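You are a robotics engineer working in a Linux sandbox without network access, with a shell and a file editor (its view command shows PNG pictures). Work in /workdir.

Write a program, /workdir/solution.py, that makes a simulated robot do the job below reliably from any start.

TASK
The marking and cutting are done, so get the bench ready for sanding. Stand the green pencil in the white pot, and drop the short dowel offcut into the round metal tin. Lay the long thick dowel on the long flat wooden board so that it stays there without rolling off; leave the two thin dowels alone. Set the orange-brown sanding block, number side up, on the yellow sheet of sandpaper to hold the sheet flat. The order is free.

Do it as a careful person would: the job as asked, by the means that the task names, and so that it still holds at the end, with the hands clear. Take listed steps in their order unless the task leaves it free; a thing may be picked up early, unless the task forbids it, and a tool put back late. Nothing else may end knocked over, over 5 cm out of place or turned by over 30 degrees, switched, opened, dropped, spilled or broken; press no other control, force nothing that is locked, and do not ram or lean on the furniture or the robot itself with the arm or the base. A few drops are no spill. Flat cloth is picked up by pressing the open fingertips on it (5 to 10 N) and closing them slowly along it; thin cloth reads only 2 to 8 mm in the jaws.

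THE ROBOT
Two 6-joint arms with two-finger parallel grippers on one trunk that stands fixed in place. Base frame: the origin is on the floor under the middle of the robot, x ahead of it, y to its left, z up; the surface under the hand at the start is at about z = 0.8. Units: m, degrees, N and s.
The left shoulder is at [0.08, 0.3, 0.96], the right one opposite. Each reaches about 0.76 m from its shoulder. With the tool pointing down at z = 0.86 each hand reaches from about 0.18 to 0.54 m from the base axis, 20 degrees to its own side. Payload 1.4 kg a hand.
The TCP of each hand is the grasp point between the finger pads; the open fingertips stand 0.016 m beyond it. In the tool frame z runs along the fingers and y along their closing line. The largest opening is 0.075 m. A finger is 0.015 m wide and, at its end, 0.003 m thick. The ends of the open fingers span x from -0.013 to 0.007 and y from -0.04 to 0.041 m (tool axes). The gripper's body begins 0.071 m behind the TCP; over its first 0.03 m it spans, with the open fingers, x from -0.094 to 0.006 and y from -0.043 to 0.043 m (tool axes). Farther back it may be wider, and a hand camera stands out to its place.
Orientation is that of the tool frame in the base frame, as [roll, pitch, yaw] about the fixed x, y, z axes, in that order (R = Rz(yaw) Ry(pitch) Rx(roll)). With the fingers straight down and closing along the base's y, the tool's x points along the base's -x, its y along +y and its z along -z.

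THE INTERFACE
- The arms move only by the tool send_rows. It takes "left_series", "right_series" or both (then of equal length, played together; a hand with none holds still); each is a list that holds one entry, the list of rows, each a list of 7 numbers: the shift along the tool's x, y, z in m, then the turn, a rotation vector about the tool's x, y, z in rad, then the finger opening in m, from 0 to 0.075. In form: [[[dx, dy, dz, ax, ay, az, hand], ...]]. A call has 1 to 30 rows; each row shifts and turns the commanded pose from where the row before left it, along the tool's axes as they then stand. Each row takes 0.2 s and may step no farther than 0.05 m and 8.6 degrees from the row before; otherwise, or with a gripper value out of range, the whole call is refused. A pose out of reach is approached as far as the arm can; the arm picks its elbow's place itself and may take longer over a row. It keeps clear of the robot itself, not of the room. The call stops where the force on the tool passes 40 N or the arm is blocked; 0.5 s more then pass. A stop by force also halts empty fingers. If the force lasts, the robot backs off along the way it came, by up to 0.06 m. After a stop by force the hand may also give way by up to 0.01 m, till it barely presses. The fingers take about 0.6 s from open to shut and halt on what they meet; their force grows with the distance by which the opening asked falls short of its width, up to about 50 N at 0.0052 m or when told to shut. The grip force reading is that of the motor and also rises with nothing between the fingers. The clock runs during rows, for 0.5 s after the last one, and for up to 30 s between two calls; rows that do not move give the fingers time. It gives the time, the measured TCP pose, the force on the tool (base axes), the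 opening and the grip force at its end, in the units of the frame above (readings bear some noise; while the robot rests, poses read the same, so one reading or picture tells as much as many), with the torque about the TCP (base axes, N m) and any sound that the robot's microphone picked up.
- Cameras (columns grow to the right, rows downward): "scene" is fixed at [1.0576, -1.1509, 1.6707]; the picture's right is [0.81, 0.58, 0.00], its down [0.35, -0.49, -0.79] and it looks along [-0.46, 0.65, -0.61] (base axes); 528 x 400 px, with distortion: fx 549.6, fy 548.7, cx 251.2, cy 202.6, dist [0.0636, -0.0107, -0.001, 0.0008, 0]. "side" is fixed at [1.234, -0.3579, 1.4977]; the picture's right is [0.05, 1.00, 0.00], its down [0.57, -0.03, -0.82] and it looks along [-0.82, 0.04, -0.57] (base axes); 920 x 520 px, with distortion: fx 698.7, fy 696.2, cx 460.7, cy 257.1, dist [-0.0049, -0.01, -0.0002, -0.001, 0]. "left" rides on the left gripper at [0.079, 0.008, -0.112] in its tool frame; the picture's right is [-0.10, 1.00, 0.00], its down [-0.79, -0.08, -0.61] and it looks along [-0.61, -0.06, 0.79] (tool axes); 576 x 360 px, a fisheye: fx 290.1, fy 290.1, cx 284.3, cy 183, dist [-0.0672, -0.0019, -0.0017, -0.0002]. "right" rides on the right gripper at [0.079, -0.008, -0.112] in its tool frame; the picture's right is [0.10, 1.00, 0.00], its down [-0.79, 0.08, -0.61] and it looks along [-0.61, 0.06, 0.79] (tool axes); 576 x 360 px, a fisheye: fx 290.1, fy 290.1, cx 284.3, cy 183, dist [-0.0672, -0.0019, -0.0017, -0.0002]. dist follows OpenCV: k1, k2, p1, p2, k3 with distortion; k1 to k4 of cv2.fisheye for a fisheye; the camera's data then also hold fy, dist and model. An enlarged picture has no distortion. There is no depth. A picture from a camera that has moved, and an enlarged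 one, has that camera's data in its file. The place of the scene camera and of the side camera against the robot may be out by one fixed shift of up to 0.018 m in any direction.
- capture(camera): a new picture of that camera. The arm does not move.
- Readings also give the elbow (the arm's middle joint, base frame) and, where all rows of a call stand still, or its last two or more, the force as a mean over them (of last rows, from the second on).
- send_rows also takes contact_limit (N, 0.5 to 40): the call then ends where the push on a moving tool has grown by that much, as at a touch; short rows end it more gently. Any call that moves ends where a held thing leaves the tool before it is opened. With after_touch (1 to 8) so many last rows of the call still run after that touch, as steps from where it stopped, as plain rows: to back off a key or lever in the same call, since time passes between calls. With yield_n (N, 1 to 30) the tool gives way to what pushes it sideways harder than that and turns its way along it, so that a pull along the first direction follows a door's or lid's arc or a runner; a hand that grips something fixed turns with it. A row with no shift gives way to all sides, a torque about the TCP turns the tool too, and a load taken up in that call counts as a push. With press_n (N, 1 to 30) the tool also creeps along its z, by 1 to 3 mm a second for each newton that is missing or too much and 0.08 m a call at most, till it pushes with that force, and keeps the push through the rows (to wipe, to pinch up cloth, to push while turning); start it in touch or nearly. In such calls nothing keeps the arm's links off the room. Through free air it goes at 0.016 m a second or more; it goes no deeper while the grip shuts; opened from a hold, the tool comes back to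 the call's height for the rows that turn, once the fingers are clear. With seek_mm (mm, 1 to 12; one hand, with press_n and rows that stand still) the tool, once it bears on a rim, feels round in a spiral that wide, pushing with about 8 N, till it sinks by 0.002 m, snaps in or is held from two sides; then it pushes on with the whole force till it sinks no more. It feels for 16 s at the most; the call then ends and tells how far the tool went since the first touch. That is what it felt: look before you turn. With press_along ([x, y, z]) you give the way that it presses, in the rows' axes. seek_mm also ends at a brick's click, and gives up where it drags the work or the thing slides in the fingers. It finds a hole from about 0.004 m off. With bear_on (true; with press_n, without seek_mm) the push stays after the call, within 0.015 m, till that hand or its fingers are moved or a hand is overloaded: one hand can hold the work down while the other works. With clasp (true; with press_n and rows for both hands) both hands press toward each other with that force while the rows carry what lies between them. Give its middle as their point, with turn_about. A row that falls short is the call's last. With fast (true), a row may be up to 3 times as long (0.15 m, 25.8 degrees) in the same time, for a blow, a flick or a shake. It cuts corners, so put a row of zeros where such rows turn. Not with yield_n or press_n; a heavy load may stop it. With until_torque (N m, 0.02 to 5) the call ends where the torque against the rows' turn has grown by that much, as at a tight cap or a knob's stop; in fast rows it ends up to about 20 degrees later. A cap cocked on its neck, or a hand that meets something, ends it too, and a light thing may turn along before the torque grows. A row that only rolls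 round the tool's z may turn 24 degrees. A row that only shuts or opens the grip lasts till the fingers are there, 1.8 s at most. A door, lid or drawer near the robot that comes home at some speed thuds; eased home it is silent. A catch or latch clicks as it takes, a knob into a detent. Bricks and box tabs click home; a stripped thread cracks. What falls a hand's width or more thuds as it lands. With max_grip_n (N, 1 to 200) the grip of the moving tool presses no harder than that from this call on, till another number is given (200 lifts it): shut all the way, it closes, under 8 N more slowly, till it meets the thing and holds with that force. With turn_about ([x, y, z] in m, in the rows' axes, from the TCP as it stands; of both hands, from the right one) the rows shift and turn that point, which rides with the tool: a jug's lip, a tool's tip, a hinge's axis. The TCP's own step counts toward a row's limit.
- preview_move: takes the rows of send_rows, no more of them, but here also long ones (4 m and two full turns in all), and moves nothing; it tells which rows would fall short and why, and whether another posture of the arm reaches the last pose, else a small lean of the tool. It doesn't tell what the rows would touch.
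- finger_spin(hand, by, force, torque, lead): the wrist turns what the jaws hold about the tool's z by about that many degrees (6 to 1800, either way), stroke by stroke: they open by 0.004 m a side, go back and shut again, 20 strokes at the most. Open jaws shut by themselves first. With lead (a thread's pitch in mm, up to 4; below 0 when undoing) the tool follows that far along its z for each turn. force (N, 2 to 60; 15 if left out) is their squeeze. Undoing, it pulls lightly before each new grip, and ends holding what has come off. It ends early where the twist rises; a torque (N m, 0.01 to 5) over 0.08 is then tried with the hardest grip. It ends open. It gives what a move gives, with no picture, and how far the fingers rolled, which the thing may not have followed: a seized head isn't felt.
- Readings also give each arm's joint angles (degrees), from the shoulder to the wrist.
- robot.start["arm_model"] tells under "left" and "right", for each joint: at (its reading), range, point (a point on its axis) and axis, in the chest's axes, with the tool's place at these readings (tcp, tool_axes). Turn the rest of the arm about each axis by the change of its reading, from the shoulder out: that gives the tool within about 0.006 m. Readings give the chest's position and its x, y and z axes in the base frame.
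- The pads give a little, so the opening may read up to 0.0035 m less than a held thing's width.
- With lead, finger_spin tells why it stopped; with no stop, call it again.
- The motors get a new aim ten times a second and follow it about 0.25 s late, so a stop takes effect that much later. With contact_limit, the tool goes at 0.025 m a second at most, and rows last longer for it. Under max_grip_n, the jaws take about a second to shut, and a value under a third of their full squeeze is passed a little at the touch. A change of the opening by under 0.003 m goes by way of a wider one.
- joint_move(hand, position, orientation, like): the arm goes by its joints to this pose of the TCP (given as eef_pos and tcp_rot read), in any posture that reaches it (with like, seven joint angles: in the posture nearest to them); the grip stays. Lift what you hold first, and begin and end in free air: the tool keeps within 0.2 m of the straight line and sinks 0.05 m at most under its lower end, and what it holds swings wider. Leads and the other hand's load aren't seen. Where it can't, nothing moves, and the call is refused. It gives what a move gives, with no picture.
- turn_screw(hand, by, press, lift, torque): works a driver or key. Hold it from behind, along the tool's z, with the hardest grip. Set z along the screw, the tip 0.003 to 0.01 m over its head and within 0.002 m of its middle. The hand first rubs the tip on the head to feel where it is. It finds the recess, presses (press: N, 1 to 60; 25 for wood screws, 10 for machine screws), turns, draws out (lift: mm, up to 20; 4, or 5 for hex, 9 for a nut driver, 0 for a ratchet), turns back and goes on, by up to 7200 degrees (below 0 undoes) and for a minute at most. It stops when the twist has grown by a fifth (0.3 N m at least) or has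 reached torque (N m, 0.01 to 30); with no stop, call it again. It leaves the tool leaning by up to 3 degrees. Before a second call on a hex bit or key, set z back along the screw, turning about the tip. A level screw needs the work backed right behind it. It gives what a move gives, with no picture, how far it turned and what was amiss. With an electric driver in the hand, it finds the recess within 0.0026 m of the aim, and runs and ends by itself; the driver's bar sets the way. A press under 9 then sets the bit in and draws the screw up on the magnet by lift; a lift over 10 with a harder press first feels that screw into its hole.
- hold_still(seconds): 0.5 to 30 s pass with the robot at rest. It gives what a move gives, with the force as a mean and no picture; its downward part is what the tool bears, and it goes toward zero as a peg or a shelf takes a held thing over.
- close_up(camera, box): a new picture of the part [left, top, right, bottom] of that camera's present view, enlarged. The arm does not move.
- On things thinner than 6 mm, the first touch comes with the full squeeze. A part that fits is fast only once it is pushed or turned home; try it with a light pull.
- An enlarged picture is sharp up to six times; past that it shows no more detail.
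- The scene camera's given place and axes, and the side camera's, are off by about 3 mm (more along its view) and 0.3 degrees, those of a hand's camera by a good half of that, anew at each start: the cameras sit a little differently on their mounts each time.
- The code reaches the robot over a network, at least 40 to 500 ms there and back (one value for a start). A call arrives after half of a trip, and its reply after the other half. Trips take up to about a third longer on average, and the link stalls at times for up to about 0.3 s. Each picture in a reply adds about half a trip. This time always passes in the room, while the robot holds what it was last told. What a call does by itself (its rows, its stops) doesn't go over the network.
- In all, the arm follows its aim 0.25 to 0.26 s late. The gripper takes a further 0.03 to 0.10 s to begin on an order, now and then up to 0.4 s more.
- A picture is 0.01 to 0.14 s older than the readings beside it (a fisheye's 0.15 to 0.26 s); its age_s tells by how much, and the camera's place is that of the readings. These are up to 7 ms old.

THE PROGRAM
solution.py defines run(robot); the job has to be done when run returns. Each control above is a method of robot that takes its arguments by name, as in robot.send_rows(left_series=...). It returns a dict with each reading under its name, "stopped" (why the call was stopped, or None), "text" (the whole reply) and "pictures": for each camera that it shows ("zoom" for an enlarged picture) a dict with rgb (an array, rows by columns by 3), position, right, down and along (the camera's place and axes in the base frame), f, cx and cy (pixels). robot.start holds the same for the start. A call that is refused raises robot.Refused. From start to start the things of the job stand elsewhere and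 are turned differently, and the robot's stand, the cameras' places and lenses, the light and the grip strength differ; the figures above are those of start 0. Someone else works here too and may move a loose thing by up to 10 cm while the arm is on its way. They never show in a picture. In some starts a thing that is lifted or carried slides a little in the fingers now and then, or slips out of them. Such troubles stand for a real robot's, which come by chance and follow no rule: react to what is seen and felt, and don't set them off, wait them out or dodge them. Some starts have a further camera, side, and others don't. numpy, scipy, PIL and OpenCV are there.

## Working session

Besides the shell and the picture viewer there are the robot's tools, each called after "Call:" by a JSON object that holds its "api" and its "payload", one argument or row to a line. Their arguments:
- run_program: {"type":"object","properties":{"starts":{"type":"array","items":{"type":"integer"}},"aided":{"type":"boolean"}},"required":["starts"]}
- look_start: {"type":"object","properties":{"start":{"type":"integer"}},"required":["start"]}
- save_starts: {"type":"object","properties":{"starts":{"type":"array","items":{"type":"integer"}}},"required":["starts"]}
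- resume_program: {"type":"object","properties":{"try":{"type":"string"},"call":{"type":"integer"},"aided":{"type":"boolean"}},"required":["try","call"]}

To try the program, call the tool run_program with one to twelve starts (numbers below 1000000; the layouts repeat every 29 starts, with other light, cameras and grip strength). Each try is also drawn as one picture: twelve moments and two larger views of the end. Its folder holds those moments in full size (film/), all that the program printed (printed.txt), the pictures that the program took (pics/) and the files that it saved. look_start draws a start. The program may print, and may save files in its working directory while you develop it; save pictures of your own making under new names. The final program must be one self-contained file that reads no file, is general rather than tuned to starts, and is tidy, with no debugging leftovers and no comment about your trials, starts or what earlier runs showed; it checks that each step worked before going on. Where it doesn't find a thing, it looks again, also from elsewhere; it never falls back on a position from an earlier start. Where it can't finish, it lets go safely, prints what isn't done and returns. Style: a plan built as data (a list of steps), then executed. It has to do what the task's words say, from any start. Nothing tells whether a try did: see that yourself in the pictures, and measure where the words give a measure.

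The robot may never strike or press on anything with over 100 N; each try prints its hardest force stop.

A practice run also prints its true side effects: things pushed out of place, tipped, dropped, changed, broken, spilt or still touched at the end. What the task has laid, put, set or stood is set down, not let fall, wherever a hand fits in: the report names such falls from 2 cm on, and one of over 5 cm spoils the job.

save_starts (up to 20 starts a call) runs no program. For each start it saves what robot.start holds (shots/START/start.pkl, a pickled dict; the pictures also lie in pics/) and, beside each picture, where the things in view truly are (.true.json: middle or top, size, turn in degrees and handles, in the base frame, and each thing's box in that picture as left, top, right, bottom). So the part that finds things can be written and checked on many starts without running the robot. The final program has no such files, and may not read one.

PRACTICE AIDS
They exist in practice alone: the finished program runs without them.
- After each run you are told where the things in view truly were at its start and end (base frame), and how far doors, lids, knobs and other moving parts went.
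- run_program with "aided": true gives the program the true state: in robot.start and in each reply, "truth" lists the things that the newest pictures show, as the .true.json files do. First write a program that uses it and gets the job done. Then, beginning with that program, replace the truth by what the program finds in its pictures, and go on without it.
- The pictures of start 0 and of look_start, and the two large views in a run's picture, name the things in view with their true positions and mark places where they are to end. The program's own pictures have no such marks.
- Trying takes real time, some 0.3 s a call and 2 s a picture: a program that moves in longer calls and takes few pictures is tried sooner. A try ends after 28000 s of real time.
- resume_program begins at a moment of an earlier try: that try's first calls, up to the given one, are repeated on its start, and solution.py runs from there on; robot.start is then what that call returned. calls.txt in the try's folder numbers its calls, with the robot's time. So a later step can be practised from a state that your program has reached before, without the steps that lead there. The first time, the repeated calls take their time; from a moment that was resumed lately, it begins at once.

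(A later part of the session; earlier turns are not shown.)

View /workdir/runs/047_start386/film.png

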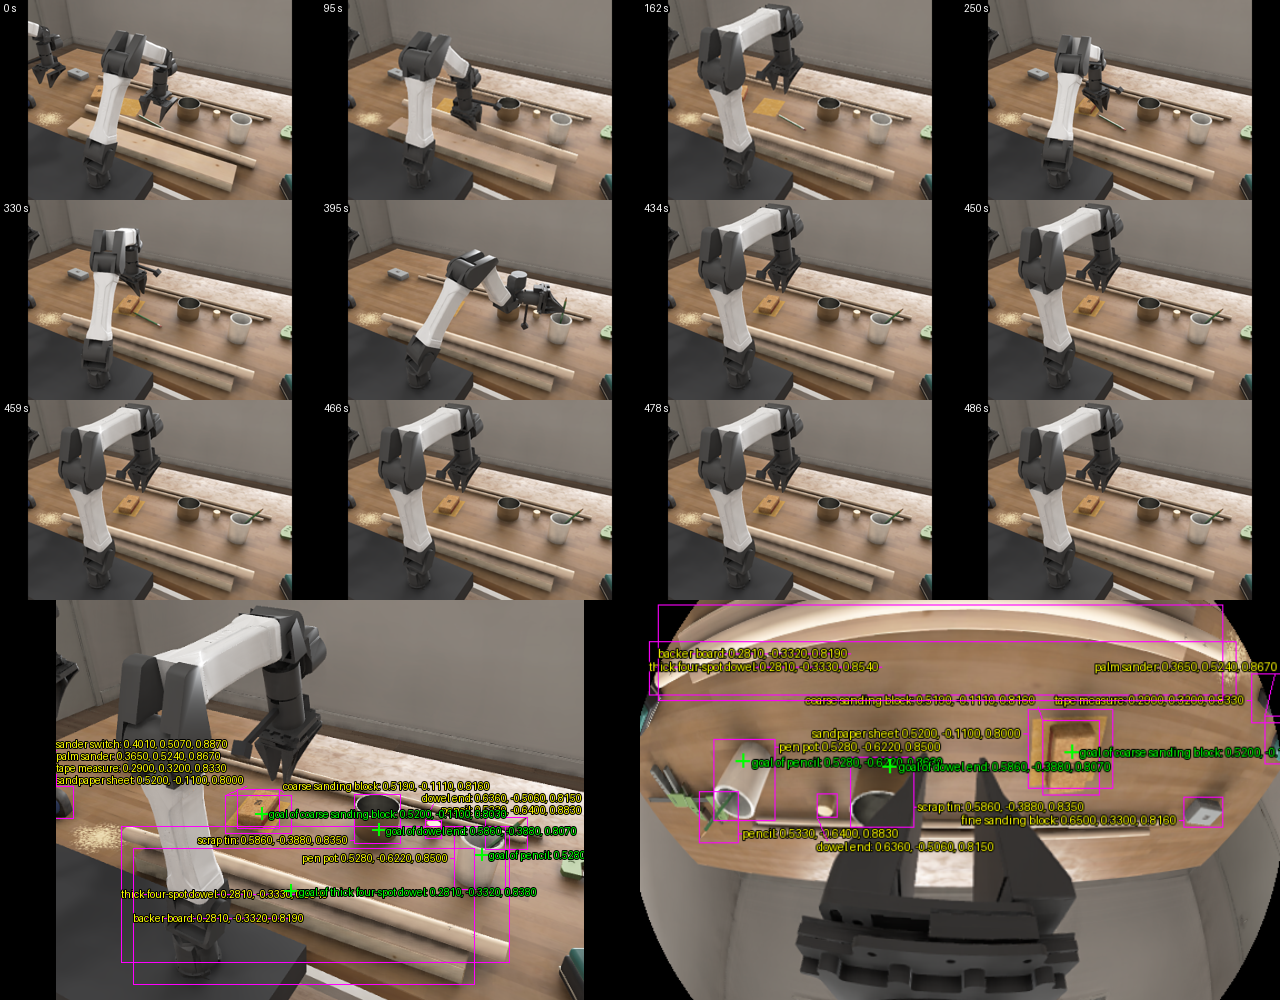

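```bash
cd /workdir && sed -n 420,900p solution.py
```

```text
    def edges(self, reach):
        """For each piece, the offset of the likeliest edge near it, and how clear that edge is."""
        steps = np.arange(-reach - 1.5, reach + 1.6, 0.5)
        probes = self.pixels[:, None] + steps[:, None] * (self.normals * self.grain)[:, None]
        profile = sample(self.view.shade, probes)
        drop = ((profile[:, :-4] - profile[:, 4:]) @ np.array(EDGE_WEIGHTS[self.tone]).T).max(-1)
        before, here, after, steps = drop[:, :-2], drop[:, 1:-1], drop[:, 2:], steps[3:-3]
        strength = np.where((here >= before) & (here >= after), here, 0)
        pick = np.arange(len(drop)), (np.minimum(strength, 0.6) * np.exp(-(steps / reach) ** 2)).argmax(1)
        bend = np.minimum(before - 2 * here + after, -1e-6)[pick]
        offsets = steps[pick[1]] + np.clip(0.25 * (before - after)[pick] / bend, -0.5, 0.5)
        return offsets, ramp(strength[pick], 0.1, 0.25)

    def support(self):
        """The part of the outline that has an edge right under it; a thing's foot, often in shade, counts less."""
        offsets, clear = self.edges(3)
        weights = self.weights * (0.4 + 0.6 * ramp(self.points[:, 2] - BENCH_Z, 0.005, 0.028))
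        return (weights * clear * ramp(-abs(offsets), -2.0, -1.2)).sum() / (weights.sum() + 1e-9)


def match_scores(view, kind, tone_map, pose, shifts, count=200):
    """How well the thing's colour fills its outline and ends there, for shifted copies of a pose; NaN is hidden."""
    points, spans, outward = silhouette(kind.shown, pose, view.pose.p, kind.long)
    if not len(points):  # the camera is inside the body
        return np.zeros(len(shifts))
    lengths = np.linalg.norm(spans, axis=1)
    pick = np.searchsorted(np.cumsum(lengths), (np.arange(count) + 0.5) / count * lengths.sum())
    probes = np.vstack([points[pick] - kind.inset * outward[pick], points[pick] + 0.007 * outward[pick],
                        pose.out(kind.core)])
    pixels, seen = view.project(probes + shifts[:, None])
    inside, outside, core = np.split(np.where(seen, sample(tone_map, pixels), np.nan), [count, 2 * count], axis=1)
    filled = (np.nansum(core, 1) + 0.5) / (np.isfinite(core).sum(1) + 1)
    return np.nansum(1.3 * inside - 0.3 - np.nan_to_num(outside, nan=0.4), 1) / count * np.sqrt(filled)


def search(view, kind, tone_map, low, high, height):
    """The best-matching level poses with their middles in a region, as (score, pose), best first."""
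    step = max(0.006, kind.size[0] / 70)
    xs, ys = (np.arange(a, b, step) for a, b in zip(low, high))
    places = np.stack(np.meshgrid(xs, ys, height), -1).reshape(-1, 3)
    pixels, seen = view.project(places + kind.core.mean(0))
    spread = max(1, int(0.02 * view.focal[0] / np.linalg.norm(places.mean(0) - view.pose.p)))
    likely = cv2.dilate(np.nan_to_num(tone_map), np.ones((spread, spread)))
    places = places[seen & (sample(likely, pixels) > 0.6)]
    if not len(places):
        return []
    middle = places.mean(0)
    scores = np.array([match_scores(view, kind, tone_map, Pose(middle, R), places - middle, 32) for R in kind.turns])
    scores -= 0.08 * (kind.turns[:, 2, 2, None] < 0.5)
    turns, scores, found = kind.turns[scores.argmax(0)], scores.max(0), []
    for _ in range(4):
        k = scores.argmax()
        if scores[k] < 0.1:
            break
        found.append(polish(view, kind, tone_map, Pose(places[k], turns[k])))
        scores[np.linalg.norm((places - places[k]) * (1, 0.1 if kind.long else 1, 1), axis=1) < 0.03] = 0
    return sorted(found, key=lambda entry: -entry[0])


def polish(view, kind, tone_map, pose):
    """The best match close to a pose, or for a long thing anywhere along it, as (score, pose)."""
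    yaw_step, along = np.radians(1 if kind.long else 5), flat_pose(0, 0, 0, heading(pose.R[:, 0])).R
    for step, stride in ((0.004, 0.048), (0.002, 0.012), (0.001, 0.003)):
        near = np.arange(-3, 4) * step
        grid = np.meshgrid(np.arange(-6, 7) * stride if kind.long else near, near, 0)
        shifts = np.stack(grid, -1).reshape(-1, 3) @ along.T
        turned = [pose.nudged(np.r_[0, 0, 0, UP * k * yaw_step * step / 0.008]) for k in (0, -1, 1)]
        scores = np.array([match_scores(view, kind, tone_map, option, shifts) for option in turned])
        k, j = np.unravel_index((scores - 0.02 * np.linalg.norm(shifts, axis=1)).argmax(), scores.shape)
        pose = turned[k].shifted(shifts[j])
    return scores[k, j], pose


def vacated(view, kind, tone_map, old, new):
    """Whether the picture shows bare the places that a thing would have left by moving from one pose to another."""
    points = old.out(kind.core)
    points = points[~view.hidden(points, [(kind.body, new)], depth=np.inf)]
    pixels, seen = view.project(points)
    tones = sample(tone_map, pixels[seen])
    tones = tones[np.isfinite(tones)]
    return len(points) < 3 or (len(tones) >= 2 and (tones > 0.5).mean() < 0.25)


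def slide_search(view, kind, tone_map, pose, tool):
    """The best matches among the poses that a held thing can slide to between the pads, and swivel to as well."""
    shifts = np.stack(np.meshgrid(np.arange(-0.03, 0.031, 0.003), 0, np.arange(-0.006, 0.025, 0.003)), -1)
    shifts = shifts.reshape(-1, 3) @ tool.R.T
    angles = np.linspace(-1, 1, 31) * min(0.6, 0.1 / kind.size[0])
    swivelled = [tool @ Pose(R=turn([0, angle, 0])) @ tool.inverse() @ pose for angle in angles]
    scores = np.array([match_scores(view, kind, tone_map, option, shifts, 60) for option in swivelled])
    scores -= 3 * np.linalg.norm(shifts, axis=1) + 0.2 * abs(angles)[:, None]
    k, j = np.unravel_index(scores.argmax(), scores.shape)
    return [pose.shifted(shifts[scores[len(angles) // 2].argmax()]), swivelled[k].shifted(shifts[j])]

# ---------------------------------------------------------------- what is believed about the bench and the robot

WORK_AREA = (np.array([0.2, -0.85]), np.array([0.92, 0.5]))
NEAR_AREA = (WORK_AREA[0], np.array([0.7, 0.5]))  # where the hands can work with the timber
SHOVE = 0.125  # how far from its place a thing is sought that someone may have moved
FRESH = np.array([0.02, 0.02, 1e-4, 1e-4, 1e-4, 0.1])
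SLIDING = np.array([0.006, 0.001, 0.004, 0.01, 0.1, 0.01])
HELD = np.array([0.001, 0.0005, 0.0005, 0.005, 0.008, 0.005])
JOINT_ERRORS = np.radians([0.8, 0.8, 0.8, 4, 3, 4])
BASE_ERRORS = np.array([0.014, 0.014, 0.014, 0.004, 0.008, 0.002])


class World:
    """One Gaussian estimate of the cameras' errors, the arms' calibration and the things' places."""

    def __init__(self):
        self.mean, self.cov, self.slots = np.zeros(0), np.zeros((0, 0)), {}
        self.anchors, self.bench_shades, self.joints, self.widths = {}, {}, {}, {}
        self.loads = dict.fromkeys(HANDS)  # (name, tool pose in the thing's frame)
        self.origins = {}  # where things were taken from
        self.astray = set(KINDS)  # things that may be far from where they are believed
        self.vouched = set()  # things that seemed amiss from close by, but proved to be in place
        self.sightings = {name: [] for name in KINDS}  # for each picture, (pose, merit) of what looked like it
        for key in ("picture", *KINDS):
            self.define(key, FRESH)
        self.define("shift", [0.01] * 3)
        for camera in ("scene", "side"):
            self.define(camera, [0.003] * 3 + [0.004] * 3)
        for hand in HANDS:
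            self.define((hand, "joints"), JOINT_ERRORS)
            self.define((hand, "base"), BASE_ERRORS)
            self.define((hand, "mount"), [0.001] * 3 + [0.002] * 3)

    def define(self, key, sigma, axes=None):
        """Start a group of unknowns anew, with these standard deviations (along axes, for a nudge)."""
        if key not in self.slots:
            self.slots[key] = slice(len(self.mean), len(self.mean) + len(sigma))
            self.mean, self.cov = np.pad(self.mean, (0, len(sigma))), np.pad(self.cov, (0, len(sigma)))
        slot = self.slots[key]
        spread = np.diag(sigma) if axes is None else np.kron(np.eye(2), axes) * sigma
        self.mean[slot], self.cov[slot], self.cov[:, slot] = 0, 0, 0
        self.cov[slot, slot] = spread @ spread.T

    def loosen(self, key, sigma):
        self.cov[self.slots[key], self.slots[key]] += np.diag(np.square(sigma))

    def value(self, key):
        return self.mean[self.slots[key]]

    # things

    def put(self, name, pose, sigma=FRESH, axes=None):
        self.anchors[name] = pose
        self.define(name, sigma, axes)

    def release(self, name, pose):
        """Believe a pose only vaguely, in the ways that the thing can move: on its support, or between the pads."""
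        holder = self.holder(name)
        self.put(name, pose, *((SLIDING, self.tool(holder).R) if holder else (FRESH,)))

    def holder(self, name):
        return next((hand for hand, load in self.loads.items() if load and load[0] == name), None)

    def take_hold(self, hand, name):
        self.loads[hand] = name, self.pose(name).inverse() @ self.tool(hand)

    def lose_hold(self, hand):
        """The load has left the fingers and lies on what is below it. Returns its name."""
        name, self.loads[hand] = self.loads[hand][0], None
        pose = self.pose(name)
        height = KINDS[name].rest + KINDS["board"].size[2] * self.over_board(pose, 0.0)
        self.put(name, flat_pose(*pose.p[:2], height, heading(pose.R[:, 0])))
        return name

    def forget(self, name):
        self.anchors.pop(name, None)
        self.lose_track(name)

    def lose_track(self, name):
        self.astray.add(name)
        self.sightings[name] = []

    def knows(self, name):
        return name in self.anchors

    def pose(self, name):
        return self.anchors[name].nudged(self.value(name))

    def bodies(self, without=()):
        return [(KINDS[name].body, self.pose(name)) for name in self.anchors if name not in (*without, "sheet")]

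    # arms

    def move_arm(self, hand, joints, width):
        self.joints[hand], self.widths[hand] = joints, width
        if self.loads[hand]:
            name, grip = self.loads[hand]
            self.put(name, self.tool(hand) @ grip.inverse(), HELD, self.tool(hand).R)

    def base(self, hand):
        return Pose(SHOULDER[hand]).nudged(self.value((hand, "base")))

    def links(self, hand, joints):
        return [self.base(hand) @ link for link in link_poses(joints + self.value((hand, "joints")))]

    def tool(self, hand, joints=None):
        """Where the tool truly is at these joint readings (by default the latest)."""
        return self.links(hand, self.joints[hand] if joints is None else joints)[5] @ TOOL_AT_ZERO

    def reach(self, hand, tool):
        """The joint readings at which the tool truly is at this pose."""
        return joints_for(self.base(hand).inverse() @ tool) - self.value((hand, "joints"))

    def arm_parts(self, hand, joints=None, width=None):
        """The arm as placed solids: fingers, palm, camera, links."""
        links = self.links(hand, self.joints[hand] if joints is None else joints)
        tool, half = links[5] @ TOOL_AT_ZERO, (self.widths[hand] if width is None else width) / 2
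        return ([(solid, tool @ Pose((0, side * half, 0))) for side, solid in FINGERS]
                + [(solid, tool) for solid in PALM + CAMERA_PARTS] + [(solid, links[k]) for k, solid in ARM_LINKS])

    # pictures

    def place_view(self, view):
        """Set the view's pose and what it sees of the robot; returns d pose / d unknowns."""
        slopes, hand = np.zeros((6, len(self.mean))), view.camera
        slopes[:, self.slots["picture"]] = np.eye(6)
        if hand in HANDS:
            joints = self.joints[hand]
            mount = (Pose(SHOULDER[hand]) @ link_poses(joints)[5] @ TOOL_AT_ZERO).inverse() @ view.told
            tool = self.tool(hand)
            pose = tool @ mount.nudged(self.value((hand, "mount")))
            for k, link in enumerate(self.links(hand, joints)):
                axis = link.R @ JOINT_AXES[k]
                slopes[:, self.slots[hand, "joints"].start + k] = np.r_[
                    np.cross(axis, pose.p - link.out(JOINT_POINTS[k])), axis]
            slopes[:, self.slots[hand, "base"]] = np.block([[np.eye(3), np.cross(pose.p - SHOULDER[hand], np.eye(3))],
                                                            [np.zeros((3, 3)), np.eye(3)]])
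            slopes[:, self.slots[hand, "mount"]] = np.kron(np.eye(2), tool.R)
        else:
            pose = view.told.nudged(self.value(view.camera)).shifted(self.value("shift"))
            slopes[:, self.slots[view.camera]] = np.eye(6)
            slopes[:3, self.slots["shift"]] = np.eye(3)
        view.pose = pose.nudged(self.value("picture"))
        view.robot_parts = [(solid, Pose()) for solid in TRUNK]
        for other in HANDS:
            view.robot_parts += self.arm_parts(other)[:len(FINGERS) + len(PALM) if other == hand else None]
        return slopes

    def outline(self, view, name):
        others = [n for n in self.anchors if n not in (name, "sheet")]
        alike = [n for n in others if KINDS[n].tone == KINDS[name].tone and {n, name} != set(TIMBER)]
        placed = {n: (KINDS[n].body, self.pose(n)) for n in others}
        return Outline(view, KINDS[name], self.pose(name), view.robot_parts + list(placed.values()),
                       [placed[n] for n in alike])

    def align(self, view, seed):
        """Coarse step for a view whose pose is still vague: try many poses against the things' colours."""
        random, start = np.random.default_rng(seed), self.mean.copy()
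        for scale, tries in ((1.0, 3000), (0.4, 1000), (0.15, 1000)):
            slopes = self.place_view(view)
            outlines = [self.outline(view, name) for name in self.anchors]
            spread = slopes @ self.cov @ slopes.T
            nudges = random.multivariate_normal(np.zeros(6), spread * scale ** 2, tries)
            moves = [-np.einsum("pij,nj->npi", o.motion(view.pose.p)[::2], nudges) for o in outlines]
            if not any(move.size for move in moves):
                return
            blur = np.clip(np.concatenate(moves, 1).std() / 3, 1.5, 6)
            total = nudges + slopes @ (self.mean - start)
            scores = -0.15 * (total @ np.linalg.inv(spread) * total).sum(1)
            for outline, move in zip(outlines, moves):
                tone_map = cv2.GaussianBlur(view.tones[outline.tone], (0, 0), blur)
                pixels, step = outline.pixels[::2] + move, blur * outline.normals[::2]
                weights = outline.weights[::2] / (0.5 + outline.weights.sum() / 40)
                scores += (sample(tone_map, pixels - step) - sample(tone_map, pixels + step)) @ weights
            gain = self.cov @ slopes.T @ np.linalg.inv(spread)
            for name in self.anchors:
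                gain[self.slots[name]] = 0
            self.mean = self.mean + gain @ nudges[np.argsort(-scores)[:3]].mean(0)

    def fit(self, view, names, prior, reaches):
        """Move the estimate till the named things' outlines lie on the picture's edges; returns its covariance."""
        prior_weight = np.linalg.inv(self.cov)
        weight = prior_weight
        for reach in reaches:
            view_slopes, rows, offsets, weights = self.place_view(view), [], [], []
            for name in names:
                outline = self.outline(view, name)
                across = (outline.normals / outline.grain)[:, None]
                row = -(across @ outline.motion(view.pose.p))[:, 0] @ view_slopes
                row[:, self.slots[name]] += (across @ outline.motion(self.pose(name).p))[:, 0]
                offset, clear = outline.edges(reach)
                rows.append(row)
                offsets.append(offset)
                weights.append(clear * outline.weights / (1 + outline.weights.sum() / 40))
            if not rows:
                break
            rows, offsets, weights = (np.concatenate(part) for part in (rows, offsets, weights))
            step = np.zeros(len(self.mean))
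            for _ in range(4):
                trust = weights / (1 + ((offsets - rows @ step) / (reach / 2.5)) ** 2) ** 2
                weight = prior_weight + rows.T @ (rows * trust[:, None])
                step = np.linalg.solve(weight, rows.T @ (trust * offsets) + prior_weight @ (prior - self.mean))
            self.mean = self.mean + step
        self.place_view(view)
        return np.linalg.inv(weight)

    def agreement(self, view):
        """How well the outlines of the things on the bench lie on edges; a view with few of them scores less."""
        outlines = [self.outline(view, name) for name in self.anchors if not self.holder(name)]
        weights = np.sqrt([outline.weights.sum() for outline in outlines])
        return weights @ [outline.support() for outline in outlines] / (weights.sum() + 2)

    def register(self, view, prior, tries):
        """Find the view's pose from that many coarse starts. Returns the agreement of the best, which is kept."""
        results = []
        for seed in range(tries):
            self.mean = prior.copy()
            self.align(view, seed)
            self.fit(view, list(self.anchors), prior, (8, 5, 3, 2))
            results.append((self.agreement(view), self.mean))
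        agreement, self.mean = max(results, key=lambda result: result[0])
        self.place_view(view)
        return agreement

    def recalibrate(self, view, prior, agreement):
        """Register a hand's view as if its arm were little known; that is kept only if it fits far better."""
        saved = self.mean.copy(), self.cov.copy()
        self.loosen((view.camera, "joints"), JOINT_ERRORS / 2)
        self.loosen((view.camera, "base"), BASE_ERRORS)
        if self.register(view, prior, 3) < max(0.7, agreement + 0.15):
            self.mean, self.cov = saved
            self.place_view(view)

    def tone_map(self, view, name):
        """The thing's colour class in a view, NaN where the robot or another thing is."""
        covered = view.covered("robot", view.robot_parts)
        for other in self.anchors.keys() - {name, "sheet"}:
            covered = covered | view.covered(other, [(KINDS[other].body, self.pose(other))])
        return np.where(covered, np.nan, view.tones[KINDS[name].sought_as]).astype(np.float32)

    def merit(self, view, name, tone_map):
        """How well the believed pose fits the picture: by its edges alone, and together with its colour."""
        outline = self.outline(view, name)
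        support = outline.support() * (outline.share > 0.2)
        colour = match_scores(view, KINDS[name], tone_map, self.pose(name), np.zeros((1, 3)))[0]
        return support, support * (0.7 + 0.3 * ramp(outline.share, 0.2, 0.7)) + colour

    def over_board(self, pose, margin):
        """Whether the middle of a thing is over the board, that far inside its long edges."""
        reach = KINDS["board"].size[:2] / 2 - margin
        return self.knows("board") and (abs(self.pose("board").into(pose.p)[:2]) < reach).all()

    def candidates(self, view, name, tone_map):
        """Poses in which a loose thing may be, going by its colour."""
        kind = KINDS[name]
        if name in self.astray:
            found = search(view, kind, tone_map, *(NEAR_AREA if name in TIMBER else WORK_AREA), kind.rest)
        else:
            middle = self.pose(name).p[:2]
            found = search(view, kind, tone_map, middle - SHOVE, middle + SHOVE, kind.rest)
            found = [(score, pose) for score, pose in found
                     if kind.long or np.linalg.norm(pose.p[:2] - middle) < SHOVE]
        if name != "board":
            found = [(score, pose) for score, pose in found if not self.over_board(pose, -0.3 * kind.width)]
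        if name == "dowel" and self.knows("board") and self.knows(name) and name in self.astray:
            found += self.on_board(view, name)
        return [pose for score, pose in found if score > 0.25]

    def on_board(self, view, name):
        """The likeliest poses of a long thing on the board, as (score, pose); pale on pale, only its edges show."""
        board, height = self.pose("board"), (KINDS["board"].size[2] + KINDS[name].size[2]) / 2
        along = board.into(self.pose(name).p)[0]
        poses = [board @ flat_pose(along, across, height, yaw)
                 for across in np.arange(-0.04, 0.041, 0.005) for yaw in np.arange(-6, 6.1, 0.75)]
        scores = np.array([Outline(view, KINDS[name], pose, view.robot_parts).support() for pose in poses])
        return [(scores[k], poses[k]) for k in np.argsort(-scores)[:2]]

    def backing(self, name, pose):
        """How much earlier pictures speak for a small stray thing being in this pose."""
        if name not in self.astray or KINDS[name].long:
            return 0.0
        pose = pose.shifted(-self.value("shift"))
        return sum(max((merit for other, merit in sighted if apart(name, other, pose) < 0.018), default=0.0)
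                   for sighted in self.sightings[name])

    def misses_ends(self, view, name):
        """Whether a hand is so close over a long thing that its camera cannot tell where that ends."""
        return (KINDS[name].long and view.camera in HANDS
                and np.linalg.norm(self.pose(name).into(self.tool(view.camera).p)[1:]) < 0.135)

    def rival(self, view, name):
        """A pose that explains the pictures clearly better than the one believed, or None."""
        kind, tone_map, holder = KINDS[name], self.tone_map(view, name), self.holder(name)
        if holder == view.camera and kind.width < 0.05:  # from there, a slim thing's swivel does not show
            return None
        best, starts, to_beat, old, sighted = None, [], 0.0, None, []
        margin, least_support = 0.06 if kind.long else 0.2, 0.6
        if self.knows(name):
            old, (support, merit) = self.pose(name), self.merit(view, name, tone_map)
            starts, to_beat = [old], merit + self.backing(name, old) + margin
            if kind.long and name not in self.astray:
                least_support = max(least_support, support - 0.03)
        if holder:
            starts += slide_search(view, kind, tone_map, old, self.tool(holder))
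        else:
            starts += self.candidates(view, name, tone_map)
            if name not in self.astray and self.misses_ends(view, name):
                starts = [start.shifted(start.R[:, 0] * start.into(old.p)[0]) for start in starts]
        saved = self.mean.copy(), self.cov.copy(), dict(self.anchors)
        for start in starts:
            self.release(name, start)
            self.fit(view, [name], self.mean.copy(), (5, 3, 2))
            pose, (support, merit) = self.pose(name), self.merit(view, name, tone_map)
            fits = support > least_support and merit > 0.85
            if fits and not (holder or name in self.astray or vacated(view, kind, tone_map, old, pose)):
                view.doubted.add(name)
            elif fits:
                sighted.append((pose.shifted(-self.value("shift")), merit))
                merit += self.backing(name, pose) - (8 * apart(name, old, pose) if holder else 0)
                if merit > to_beat:
                    best = pose
                to_beat = max(to_beat, merit + margin * (start is old and not (holder or name in self.astray)))
            self.mean, self.cov, self.anchors = (part.copy() for part in saved)
            self.place_view(view)
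        self.sightings[name].append(sighted)
        return best

    def patch_area(self, view, name, hue):
        """The area in the middle of a thing's top, or of a vessel's mouth, that stands out in this hue."""
        kind, step = KINDS[name], 0.002
        grid = np.stack(np.meshgrid(*[np.arange(-0.05, 0.05, step)] * 2, kind.size[2] / 2), -1).reshape(-1, 3)
        points = self.pose(name).out(grid[np.hypot(grid[:, 0], grid[:, 1]) < kind.width / 2 - 0.008])
        pixels, seen = view.project(points)
        seen &= ~view.hidden(points, view.robot_parts + self.bodies([name]), 0.006)
        if seen.mean() < 0.4:
            return 0.0
        values = sample(view.shade, pixels[seen]) @ hue
        return (values > np.median(values) + 0.11).sum() * step ** 2

    def let_drift(self, camera):
        """Allow for what may have changed a little since the last picture."""
        self.define("picture", [7e-4] * 3 + [2e-3] * 3 if camera in HANDS else [2e-4] * 6)
        for name in self.anchors:
            self.loosen(name, [4e-4, 4e-4, 0, 0, 0, 2e-4 / KINDS[name].size[0]])
        if camera in HANDS:
            self.loosen((camera, "base"), [5e-4] * 3 + [0] * 3)
            self.loosen((camera, "joints"), [7e-4] * 6)

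    def relocate(self, view, wanted, prior):
        """Seek the wanted things, and those whose outlines the view plainly lacks, in other places."""
        from_above = view.pose.R[2, 2] < -0.35  # a level view has glare and little depth
        outlines = {name: self.outline(view, name) for name in self.anchors
                    if from_above and name not in (*wanted, *BYSTANDERS) and not self.holder(name)}
        lacking = [name for name, outline in outlines.items() if outline.share > 0.4 and outline.support() < 0.35]
        moved = False
        for name in (*wanted, *lacking):
            pose = self.rival(view, name)
            if pose is not None:
                view.masks.pop(name, None)
                self.release(name, pose)
                prior[self.slots[name]], moved = 0, True
        if moved:
            self.fit(view, list(self.anchors), prior, (5, 3))

    def conclude(self, view, prior):
        """Note which things the view shows in their places, and make the last fit to those."""
        outlines = {name: self.outline(view, name) for name in self.anchors}
        support = {name: outline.support() for name, outline in outlines.items()}
        in_sight = {name for name, outline in outlines.items() if outline.share > 0.15}
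        view.seen = {name for name in in_sight if support[name] > 0.5}
        view.doubted |= {name for name in in_sight if support[name] < 0.4}
        self.cov = self.fit(view, [name for name in outlines if support[name] > 0.4], prior, (3, 2))
        self.astray -= {name for name in view.seen if KINDS[name].long or self.backing(name, self.pose(name)) > 2}
        for name in filter(self.holder, view.seen):
            self.take_hold(self.holder(name), name)

    def observe(self, camera, picture, wanted=()):
        """Take in a picture: register it, follow the known things and seek the wanted ones. Returns the view."""
        view, first = View(camera, picture), camera not in self.bench_shades
        self.let_drift(camera)
        self.place_view(view)
        if first:
            self.bench_shades[camera] = view.bench_shade()
        view.tones = tones_of(view.shade - self.bench_shades[camera])
        prior = self.mean.copy()
        if self.anchors:
            agreement = self.register(view, prior, 6 if first else 1)
```

```bash
cd /workdir && sed -n 900,1330p solution.py
```

```text
            agreement = self.register(view, prior, 6 if first else 1)
            if camera in HANDS and agreement < 0.65:
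                self.recalibrate(view, prior, agreement)
        self.relocate(view, wanted, prior)
        self.conclude(view, prior)
        return view


# ---------------------------------------------------------------- room to move

HOLLOW = {"pot": 0.005, "tin": 0.002}  # wall thickness
ENOUGH = 0.025
PARKED = np.radians([0, -5, 0, 80, 0, 0])
OVERHEAD_Z = BENCH_Z + 0.135
AT_EASE = 18  # degrees from a joint's limit
POT_FLOOR = 0.009
POKE_GAP = 0.006
PENCIL_SWAY = Solid(lathe([(0.05, 0.036), (0.1, 0.068), (0.135, 0.02)], 2, 12), 1.0)  # over the pot's middle


def distance_to(solid, points, wall=None):
    """How far points in a solid's own frame are from it; with a wall, it is an open round vessel."""
    low, high = solid.corners.min(0), solid.corners.max(0)
    gap = np.maximum(low - points, points - high).max(-1)
    near = gap < 2 * ENOUGH
    if wall is None:
        gap[near] = solid.gap(points[near])
    else:
        x, y, z = points[near].T
        across = abs(np.hypot(x, y) - high[0] + wall / 2) - wall / 2
        gap[near] = np.where(z > high[2], np.hypot(np.maximum(across, 0), z - high[2]), across)
    return gap


def dots(solid):
    return np.vstack([solid.corners, solid.middles])


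def finger_dots(opening):
    return np.vstack([dots(solid) + (0, side * opening / 2, 0) for side, solid in FINGERS])


def slack(world, hand, joints, opening, load=None, touching=()):
    """For each posture, the room that the hand and its load (name, grip) have beyond their safety margins.

    The fingers and the load may be in contact with what is named in touching."""
    links = world.links(hand, joints)
    tool = links[5] @ TOOL_AT_ZERO
    body = np.concatenate([tool.out(np.vstack([dots(solid) for solid in PALM + CAMERA_PARTS])),
                           links[3].out(dots(ARM_LINKS[3][1]))], 1)
    groups = [(body, 0.008, ()), (tool.out(finger_dots(opening)), 0.003, touching)]
    if load:
        groups.append(((tool @ load[1].inverse()).out(KINDS[load[0]].dots), 0.003, touching))
    obstacles = [(name, KINDS[name].body, world.pose(name)) for name in world.anchors
                 if name != "sheet" and not (load and name == load[0])]
    if world.knows("pot") and not world.knows("pencil"):
        obstacles.append(("pencil", PENCIL_SWAY, world.pose("pot")))
    obstacles += [("robot", solid, Pose()) for solid in TRUNK]
    obstacles += [("robot", *part) for part in world.arm_parts(other_hand(hand))]
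    spare = np.full(len(joints), ENOUGH)
    for points, margin, allowed in groups:
        if "bench" not in allowed:
            spare = np.minimum(spare, points[..., 2].min(1) - BENCH_Z - margin)
        low, high = points.min((0, 1)) - 2 * ENOUGH, points.max((0, 1)) + 2 * ENOUGH
        for name, solid, pose in obstacles:
            corners = pose.out(solid.corners)
            if name not in allowed and (corners.max(0) > low).all() and (corners.min(0) < high).all():
                spare = np.minimum(spare, distance_to(solid, pose.into(points), HOLLOW.get(name)).min(1) - margin)
    for points, *_ in groups[:2]:
        spare = np.minimum(spare, above_clutter(world, points).min(1))
    return spare


def above_clutter(world, points):
    """How far points are clear of the strips where other tools lie: beside the job's things and past the board."""
    sides = [world.pose(name).p[1] for name in ("pot", "sheet", "block") if world.knows(name)]
    x, y, height = np.moveaxis(points - UP * BENCH_Z, -1, 0)
    beyond = np.maximum(min(sides, default=0) - y, y - max(sides, default=0))
    clear = np.maximum(0.18 - beyond, height - np.clip(beyond - 0.15, 0.075, 0.15))
    if world.knows("board"):
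        board = world.pose("board").p
        clear = np.minimum(clear, np.max([x - board[0] - 0.05, 0.6 - abs(y - board[1]), height - 0.075], axis=0))
    return clear


def between(start, end):
    return np.linspace(start, end, 2 + int(abs(end - start).max() / 0.03))


def way_along(poses):
    """The distance covered up to each of a series of poses, turns included."""
    turns = Rotation.from_matrix(poses.R[1:] @ poses.R[:-1].swapaxes(1, 2)).magnitude()
    return np.r_[0, np.cumsum(np.hypot(np.linalg.norm(np.diff(poses.p, axis=0), axis=1), 0.3 * turns) + 1e-9)]


def raised(world, hand, joints, height):
    """The posture with the tool that much higher, tipped outward as far as it takes to keep the joints at ease."""
    tool = world.tool(hand, joints).shifted(UP * height)
    outward = np.r_[0, 0, 0, unit(np.cross(tool.p - SHOULDER[hand], UP))]
    tips = np.radians(np.arange(0, 31, 2))
    options = world.reach(hand, tool.nudged(np.outer(tips, outward)))
    ease = np.minimum(joint_room(options), min(AT_EASE, joint_room(joints))) - 5 * tips
    return np.clip(options[ease.argmax()], JOINT_LOW + 0.03, JOINT_HIGH - 0.03)


def overhead(world, hand, tool):
    """The posture straight over a tool pose at which the fingers are higher than any of the job's things."""
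    return raised(world, hand, world.reach(hand, tool), max(0.0, OVERHEAD_Z - tool.p[2]))


def is_free(world, hand, tool, back, opening, touching):
    """Whether the last stretch to a tool pose is still free."""
    joints = world.reach(hand, tool.shifted(np.outer((0, 0.4, 1), back)))
    return slack(world, hand, joints, opening, world.loads[hand], touching).min() > -0.002


def detours(world, hand, start, goal):
    """Series of postures that lead from one to another: directly, or over things at several heights."""
    heights = world.tool(hand, np.array([start, goal])).p[:, 2]
    levels = [heights, *(np.maximum(heights, heights.min() + up) for up in (0.02, 0.04, 0.07, 0.11, 0.16, 0.22, 0.28)),
              heights + 0.03, heights + 0.07, heights + (0.07, 0), heights + (0, 0.05)]
    ways = [[raised(world, hand, end, level - z) for end, z, level in zip((start, goal), heights, pair) if level > z]
            for pair in levels]
    # Where the wrist turns much, it may do so early or late, or over the parking place.
    for first, last in [way for way in ways if len(way) == 2]:
        ways += [[first, np.r_[first[:3], last[3:]], last], [first, np.r_[last[:3], first[3:]], last]]
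    ways += [[way[0], PARKED, way[1]] for way in ways if len(way) == 2]
    return [[start, *way, goal] for way in ways]


def route(world, hand, goal, opening):
    """A short way to a posture that keeps well clear of everything, as close-set postures, or None.

    Where there is none, an empty hand first draws back along its fingers, and then also gives up some margin."""
    start, tool, load = world.joints[hand], world.tool(hand), world.loads[hand]
    needed = min(0.004, slack(world, hand, np.array([start, goal]), opening, load).min() - 0.003)
    best, least = None, np.inf
    for retreat, leeway in [(0.0, 0.0)] if load else [(0.0, 0.0), (0.06, 0.0), (0.03, 0.01)]:
        first = np.clip(world.reach(hand, tool.shifted(-retreat * tool.R[:, 2])), JOINT_LOW, JOINT_HIGH)
        for stops in detours(world, hand, first, goal) if best is None else ():
            path = np.vstack([between(a, b) for a, b in zip([start, *stops], stops)])
            steps = np.gradient(way_along(world.tool(hand, path)))
            if steps.sum() < least:
                spare = slack(world, hand, path, opening, load)
                cost = steps @ (1 + 40 * ramp(-spare, -ENOUGH, 0) ** 2)
                if spare.min() >= needed - leeway and cost < least:
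                    best, least = path, cost
    return best


# ---------------------------------------------------------------- where to take hold and where to let go

class Options:
    """Tool poses to choose from, each with a cost and the shift to the pose that it is approached from."""

    def __init__(self, tools, costs, backs):
        self.tools, self.costs, self.backs = tools, costs, np.broadcast_to(backs, tools.p.shape)

    def ranked(self, world, hand, opening, load=None, touching=(), limit=np.inf, count=120):
        """The reachable and free ones, as (cost, tool, back), cheapest first."""
        joints = np.stack([world.reach(hand, self.tools.shifted(part * self.backs)) for part in (0, 0.4, 1)], 1)
        room = joint_room(joints).min(1)
        costs = np.where(room > 2, self.costs + 4 * ramp(-room, -14, -2) ** 2, np.inf)
        order, found = np.argsort(costs)[:(costs < limit).sum()], []
        for batch in np.array_split(order, range(count, len(order), count))[:6]:
            if len(batch) and not (found and costs[batch[0]] > min(found)[0]):
                spare = slack(world, hand, joints[batch].reshape(-1, 6), opening, load, touching).reshape(-1, 3).min(1)
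                found += [(costs[k] + 4 * ramp(-s, -0.01, 0) ** 2, k) for k, s in zip(batch, spare) if s > 0]
        return [(cost, self.tools[k], self.backs[k]) for cost, k in sorted(found) if cost < limit]


def combinations(*values):
    return [column.ravel() for column in np.meshgrid(*values)]


def grips(pose, name, yaw, tilt, roll, along, depth, gap, costs, rise=0.0):
    """Tool poses that straddle a thing: its middle line lies at least depth beyond the TCP, and the fingertips stay
    gap above what it rests on. Yaw and along refer to the thing's own x axis."""
    kind = KINDS[name]
    R = pose.R @ Rotation.from_euler("ZX", np.c_[yaw, roll], degrees=True).as_matrix() @ tool_axes(0 * yaw, tilt)
    tips = box((-0.008, -kind.opening / 2, TIP), (0.007, kind.opening / 2, TIP))
    lowest = (R[:, 2] @ tips.T).min(1)
    depth = np.maximum(depth, (gap - kind.size[2] / 2 - rise - lowest) / -R[:, 2, 2])
    tools = Pose(pose.out(along[:, None] * (1, 0, 0)) + np.outer(rise, UP) - depth[:, None] * R[:, :, 2], R)
    return Options(tools, costs, (kind.size[2] + 0.035) * unit(UP - 0.7 * R[:, :, 2]))


def dowel_grips(pose, place=0.0):
    yaw, tilt, roll, along = combinations([0, 180], [0, -10, 10], np.arange(-20, 21, 10), [0, -0.01, 0.01])
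    costs = (tilt / 15) ** 2 + (roll / 12) ** 2 + (along / 0.007) ** 2
    return grips(pose, "dowel", yaw, tilt, roll, place + along, 0.005, 0.004, costs)


def pencil_grips(pose):
    yaw, tilt, roll, along = combinations([0, 180], np.arange(-45, 46, 15), [0, -8, 8], [-0.055, -0.04, 0.04, 0.055])
    costs = (tilt / 35) ** 2 + (roll / 4) ** 2 + 0.3 * (abs(along) > 0.05)
    return grips(pose, "pencil", yaw, tilt, roll, along, 0.0, -0.004, costs)


def offcut_grips(pose):
    yaw, tilt, roll, rise = combinations(np.arange(0, 360, 10), [-15, 0, 15, 25, 35, 42, 48, 53, 56, 59],
                                         [0, -10, 10, -20, 20], [0.001, 0.006, 0.013])
    costs = (tilt / 35) ** 2 + (roll / 6) ** 2 + (rise / 0.009) ** 2
    if abs(pose.R[2, 2]) < 0.5:
        costs += 12 * np.sin(np.radians(2 * yaw)) ** 2
    level = flat_pose(*pose.p, heading(pose.R[:, 1]))
    return grips(level, "offcut", yaw, tilt, roll, 0 * yaw, 0.004, 0.004, costs, rise)


def block_grips(pose):
    yaw, tilt, roll, along = combinations([0, 180], [-40, -30, -15, 0, 15, 30, 40, 48, 52], np.arange(-15, 16, 5),
                                          [0, -0.02, 0.02, -0.038, 0.038])
    costs = (tilt / 35) ** 2 + (roll / 4) ** 2 + (along / 0.03) ** 2
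    return grips(pose, "block", yaw, tilt, roll, along, 0.004, 0.004, costs)


def level_spots(support, height, grip, yaw, x, y, costs, lift):
    """Tool poses that put a thing level at (x, y, yaw) in its support's frame."""
    places = Pose(np.c_[x, y, np.full(len(x), height)], turn(np.outer(np.radians(yaw), UP)))
    return Options(support @ places @ grip, costs, UP * lift)


def along_board(board, grip):
    x = np.array([0, -0.025, 0.025])
    height = (KINDS["board"].size[2] + KINDS["dowel"].size[2]) / 2
    return level_spots(board, height, grip, 0 * x, x, 0 * x, (x / 0.025) ** 2, 0.028)


def onto_sheet(sheet, grip):
    yaw, x, y = combinations(np.arange(0, 360, 10), [0, -0.01, 0.01], [0, -0.012, 0.012])
    costs = 3 * np.sin(np.radians(yaw)) ** 2 + (np.hypot(x, y) / 0.012) ** 2
    gap = 0.003  # so as not to drag the sheet
    return level_spots(sheet, KINDS["block"].size[2] / 2 + gap, grip, yaw, x, y, costs, 0.042)


def into_tin(tin, grip):
    """The offcut hangs in or just over the tin, whichever way up."""
    yaw, tilt, height, inward = combinations(np.arange(-180, 180, 15), [0, 15, 30, 40, 50, 60],
                                             [-0.005, 0.015, 0.03, 0.045, 0.06], [0, 0.012])
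    R = tool_axes(yaw, tilt)
    middles = tin.p + np.outer(height, UP) - inward[:, None] * unit(R[:, :, 2] * (1, 1, 0))
    costs = (tilt / 60) ** 2 + 30 * height + 40 * inward
    backs = (0.08 - height)[:, None] * (UP - 0.3 * R[:, :, 2] * (1, 1, 0))
    return Options(Pose(middles - R @ grip.inverse().p, R), costs, backs)


def into_pot(pot, grip):
    """The pencil's longer free end goes down to the pot's floor, upright or leaning a little."""
    lean, way, spin = combinations([0, 8, 15, 22], np.arange(0, 360, 45), np.arange(0, 360, 12))
    keep = (lean > 0) | (way == 0)
    lean, way, spin = np.radians([lean[keep], way[keep], spin[keep]])
    end = np.sign(grip.p[0])
    tipped = turn(lean[:, None] * np.c_[-np.sin(way), np.cos(way), 0 * way])
    R = tipped @ turn(np.outer(spin, UP)) @ turn([0, -end * np.pi / 2, 0])
    upward, depth = tipped[:, :, 2], KINDS["pot"].size[2] / 2 - POT_FLOOR
    middles = pot.p + upward * (KINDS["pencil"].size[0] / 2 - depth / upward[:, 2:])
    return Options(Pose(middles, R) @ grip, (np.degrees(lean) / 14) ** 2, upward * 0.128)


def onto_bench(origin, grip):
    """Back on the bench, at or near the pose that the thing was taken from."""
    yaw, x, y = combinations([0, -20, 20], *[np.arange(-0.06, 0.061, 0.02)] * 2)
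    turned = Pose(origin.p + np.c_[x, y, 0 * x], turn(np.outer(np.radians(yaw), UP)) @ origin.R)
    return Options(turned @ grip, (yaw / 20) ** 2 + (np.hypot(x, y) / 0.03) ** 2, UP * 0.03)


def pokes(face):
    """Tool poses with the shut fingertips just before a point on an upright face; its frame's x points inward."""
    yaw, tilt, spin = combinations(np.arange(-70, 71, 10), np.arange(25, 61, 5), [0, -45, 45, -90, 90])
    R = tool_axes(yaw, tilt) @ turn(np.outer(np.radians(spin), UP))
    tips = box((-0.008, -0.003, TIP), (0.007, 0.003, TIP))
    foremost = np.einsum("nij,nj->ni", R, tips[(R[:, 0] @ tips.T).argmax(1)])
    tools = face @ Pose((-POKE_GAP, 0, 0) - foremost, R)
    backs = 0.04 * UP - 0.01 * face.R[:, 0] - 0.02 * tools.R[:, :, 2]
    return Options(tools, (tilt / 45) ** 2 + (spin / 90) ** 2, backs)


def views_onto(point):
    """Tool poses from which the hand's camera looks as steeply as may be down on a point, past the fingers."""
    way, slant, spin, aside, distance = combinations(np.arange(-90, 91, 30), np.arange(0, 51, 10),
                                                     np.arange(0, 360, 20), np.radians([15, 25]), [0.19, 0.23, 0.28])
    sight = tool_axes(way, slant)
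    R = sight @ turn(np.outer(np.radians(spin), UP)) @ turn(np.outer(aside, (0, 1, 0)))
    return Options(Pose(point - distance[:, None] * sight[:, :, 2] - R @ CAMERA_PLACE, R), (slant / 15) ** 2, 0.0)


Choice = namedtuple("Choice", "cost hand tool back")


def choose_spot(world, step, hand, grip, limit=np.inf):
    """The best way to put down a thing held with this grip, or None."""
    kind = KINDS[step.thing]
    ranked = step.spots(world.pose(step.target), grip).ranked(
        world, hand, kind.width + 0.014, (step.thing, grip), step.rests_on, limit, 30)
    return Choice(ranked[0][0], hand, *ranked[0][1:]) if ranked else None


def choose_grip(world, step, pose=None):
    """The best way to take a thing so that it can also be put where the step wants it, or None."""
    pose, best = pose or world.pose(step.thing), Choice(np.inf, None, None, None)
    for hand in HANDS:
        for cost, tool, back in step.grips(pose).ranked(world, hand, KINDS[step.thing].opening, None,
                                                        (step.thing, "bench"), best.cost):
            spot = cost < best.cost and choose_spot(world, step, hand, pose.inverse() @ tool, best.cost - cost)
            if spot:
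                best = Choice(cost + spot.cost, hand, tool, back)
    return best if best.hand else None


Clasp = namedtuple("Clasp", "cost faces pokes motion")


def choose_clasp(world, step, present):
    """How to slide a block between both hands' fingertips to where it is easier to grip than now, or None."""
    name, best = step.thing, Clasp(present.cost if present else np.inf, None, None, None)
    pose, half = world.pose(name), KINDS[name].size[0] / 2
    frame = flat_pose(*pose.p, heading(pose.R[:, 0]) % 180)
    faces = {"right": frame @ flat_pose(-half, 0.012, 0.002), "left": frame @ flat_pose(half, 0.012, 0.002, 180)}
    starts = {hand: pokes(faces[hand]).ranked(world, hand, 0.0)[:15] for hand in HANDS}
    for inward, angle in itertools.product((0.0, 0.04, 0.07, 0.1), (0, -15, 15, -30, 30)):
        parts = np.linspace(0, 1, 20)
        motion = pose.nudged(np.outer(parts, (-inward, 0, 0, 0, 0, np.radians(angle)))) @ pose.inverse()
        outcome = (motion @ pose)[-1]
        grip = choose_grip(world, step, outcome)
        on_sheet = abs(world.pose("sheet").into(outcome.out(KINDS[name].dots))) < KINDS["sheet"].size / 2
        cost = (grip.cost if grip else np.inf) + 10 * inward + abs(angle) / 20 + 5 * on_sheet[:, :2].all(1).any()
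        chosen, imagined = {}, copy.copy(world)
        for hand in HANDS if cost < best.cost else ():
            for poke_cost, tool, back in starts[hand]:
                joints = world.reach(hand, motion @ tool)
                spare = slack(imagined, hand, joints[::3], 0.0, (name, pose.inverse() @ tool), ("bench", "robot"))
                if joint_room(joints).min() > 2 and spare.min() > np.clip(spare[0] - 0.002, 0, 0.005):
                    chosen[hand] = Choice(poke_cost, hand, tool, back)
                    imagined.joints = {**world.joints, hand: joints[0]}
                    break
        if len(chosen) == len(HANDS):
            best = Clasp(cost, faces, chosen, motion)
    return best if best.pokes else None


Swing = namedtuple("Swing", "cost grip motion")


def choose_swing(world, step, present):
    """How to swing a long thing by one end, about the other, to where it is easier to grip than now, or None."""
    name, best = step.thing, Swing(present.cost if present else np.inf, None, None)
    kind, pose = KINDS[name], world.pose(name)
    for end, angle in itertools.product(np.array([-0.5, 0.5]) * kind.size[0], np.radians([-3, 3, -5, 5, -7, 7])):
        pivot = Pose(pose.p - end * pose.R[:, 0])
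        motion = pivot.nudged(np.outer(np.linspace(0, angle, 8), np.r_[0, 0, 0, UP])) @ pivot.inverse()
        outcome = choose_grip(world, step, motion[-1] @ pose)
        for hand in HANDS if outcome else ():
            ranked = step.grips(pose, 0.94 * end).ranked(world, hand, kind.opening, None, (name, "bench"))
            for cost, tool, back in ranked[:4]:
                joints, total = world.reach(hand, motion @ tool), outcome.cost + 0.3 * cost + 5 * abs(angle)
                spare = slack(world, hand, joints, kind.opening, (name, pose.inverse() @ tool), ("bench",))
                if total < best.cost and joint_room(joints).min() > 2 and spare.min() > min(spare[0], 0) - 0.003:
                    best = Swing(total, Choice(cost, hand, tool, back), motion[-1])
    return best if best.grip else None


# ---------------------------------------------------------------- moving and looking

class Trouble(Exception):
    """An attempt cannot go on as planned."""


SETBACKS = (Trouble, LookupError, ValueError)  # the last two: a thing that is not known, a fit without a solution
FRICTION = np.radians([0.16, 0.58, 0.2, 0.1, 0.15, 0.15])  # how far a moving joint trails its command
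PRESSING = 0.018  # a command this far ahead of the tool means that something is in the way


def read_pose(hand, joints):
    """The tool pose that the robot reports at these joint readings."""
    return Pose(SHOULDER[hand]) @ link_poses(joints)[5] @ TOOL_AT_ZERO


def resample(postures, marks, wanted):
    return np.stack([np.interp(wanted, marks, column) for column in postures.T], -1)


class Rig:
    """The robot, driven by where its tools truly are."""

    def __init__(self, robot):
        self.robot, self.world = robot, World()
        self.fixed_cameras = [camera for camera in ("scene", "side") if camera in robot.start["pictures"]]
        self.note(robot.start)
        self.aims, self.openings = dict(self.world.joints), dict.fromkeys(HANDS, OPEN)
        self.drags = dict.fromkeys(HANDS, np.zeros(6))  # the way that each joint last moved
        self.missing = set()  # things that the last search for them did not find

    def note(self, reply):
        for hand in HANDS:
            turned = Rotation.from_euler("xyz", reply[f"{hand}_tcp_rot"], degrees=True)
            tool = Pose(reply[f"{hand}_eef_pos"] - SHOULDER[hand], turned.as_matrix())
            self.world.move_arm(hand, joints_for(tool), reply[f"{hand}_width"])

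    def send(self, aims):
        """Command each named hand's postures, one a row and in step, with the present openings."""
        rows = {hand: np.vstack([self.aims[hand], postures]) for hand, postures in aims.items()}
        steps = np.max([np.diff(way_along(read_pose(hand, rows[hand]))) for hand in rows], axis=0)
        marks = np.r_[0, np.cumsum(np.ceil(steps / 0.042))]
        for first in range(0, int(marks[-1]), 30):
            wanted = np.arange(first, min(first + 30, marks[-1]) + 1)
            self.play({hand: resample(rows[hand], marks, wanted) for hand in rows})

    def play(self, rows, **options):
        """One call of the robot; a stop or a lost load raises Trouble."""
        series = {}
        for hand, postures in rows.items():
            poses = read_pose(hand, postures)
            steps = poses[:-1].inverse() @ poses[1:]
            openings = np.full(len(steps.p), self.openings[hand])
            series[f"{hand}_series"] = [np.c_[steps.p, rotvec(steps.R), openings].tolist()]
        try:
            reply = self.robot.send_rows(**series, **options)
        except self.robot.Refused as refusal:
            raise Trouble(f"a move was refused ({refusal})") from refusal
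        self.note(reply)
        stopped = reply["stopped"] or next((key for key in reply if "out of reach" in key), None)
        for hand, postures in rows.items():
            self.aims[hand] = postures[-1]
            if stopped:
                self.aims[hand], self.drags[hand] = self.world.joints[hand], np.zeros(6)
            load = self.world.loads[hand]
            if load and not self.holds(hand, load[0]):
                self.world.lose_track(self.world.lose_hold(hand))
                raise Trouble(f"the {load[0]} slipped out of the fingers")
        if stopped:
            raise Trouble(stopped)
```

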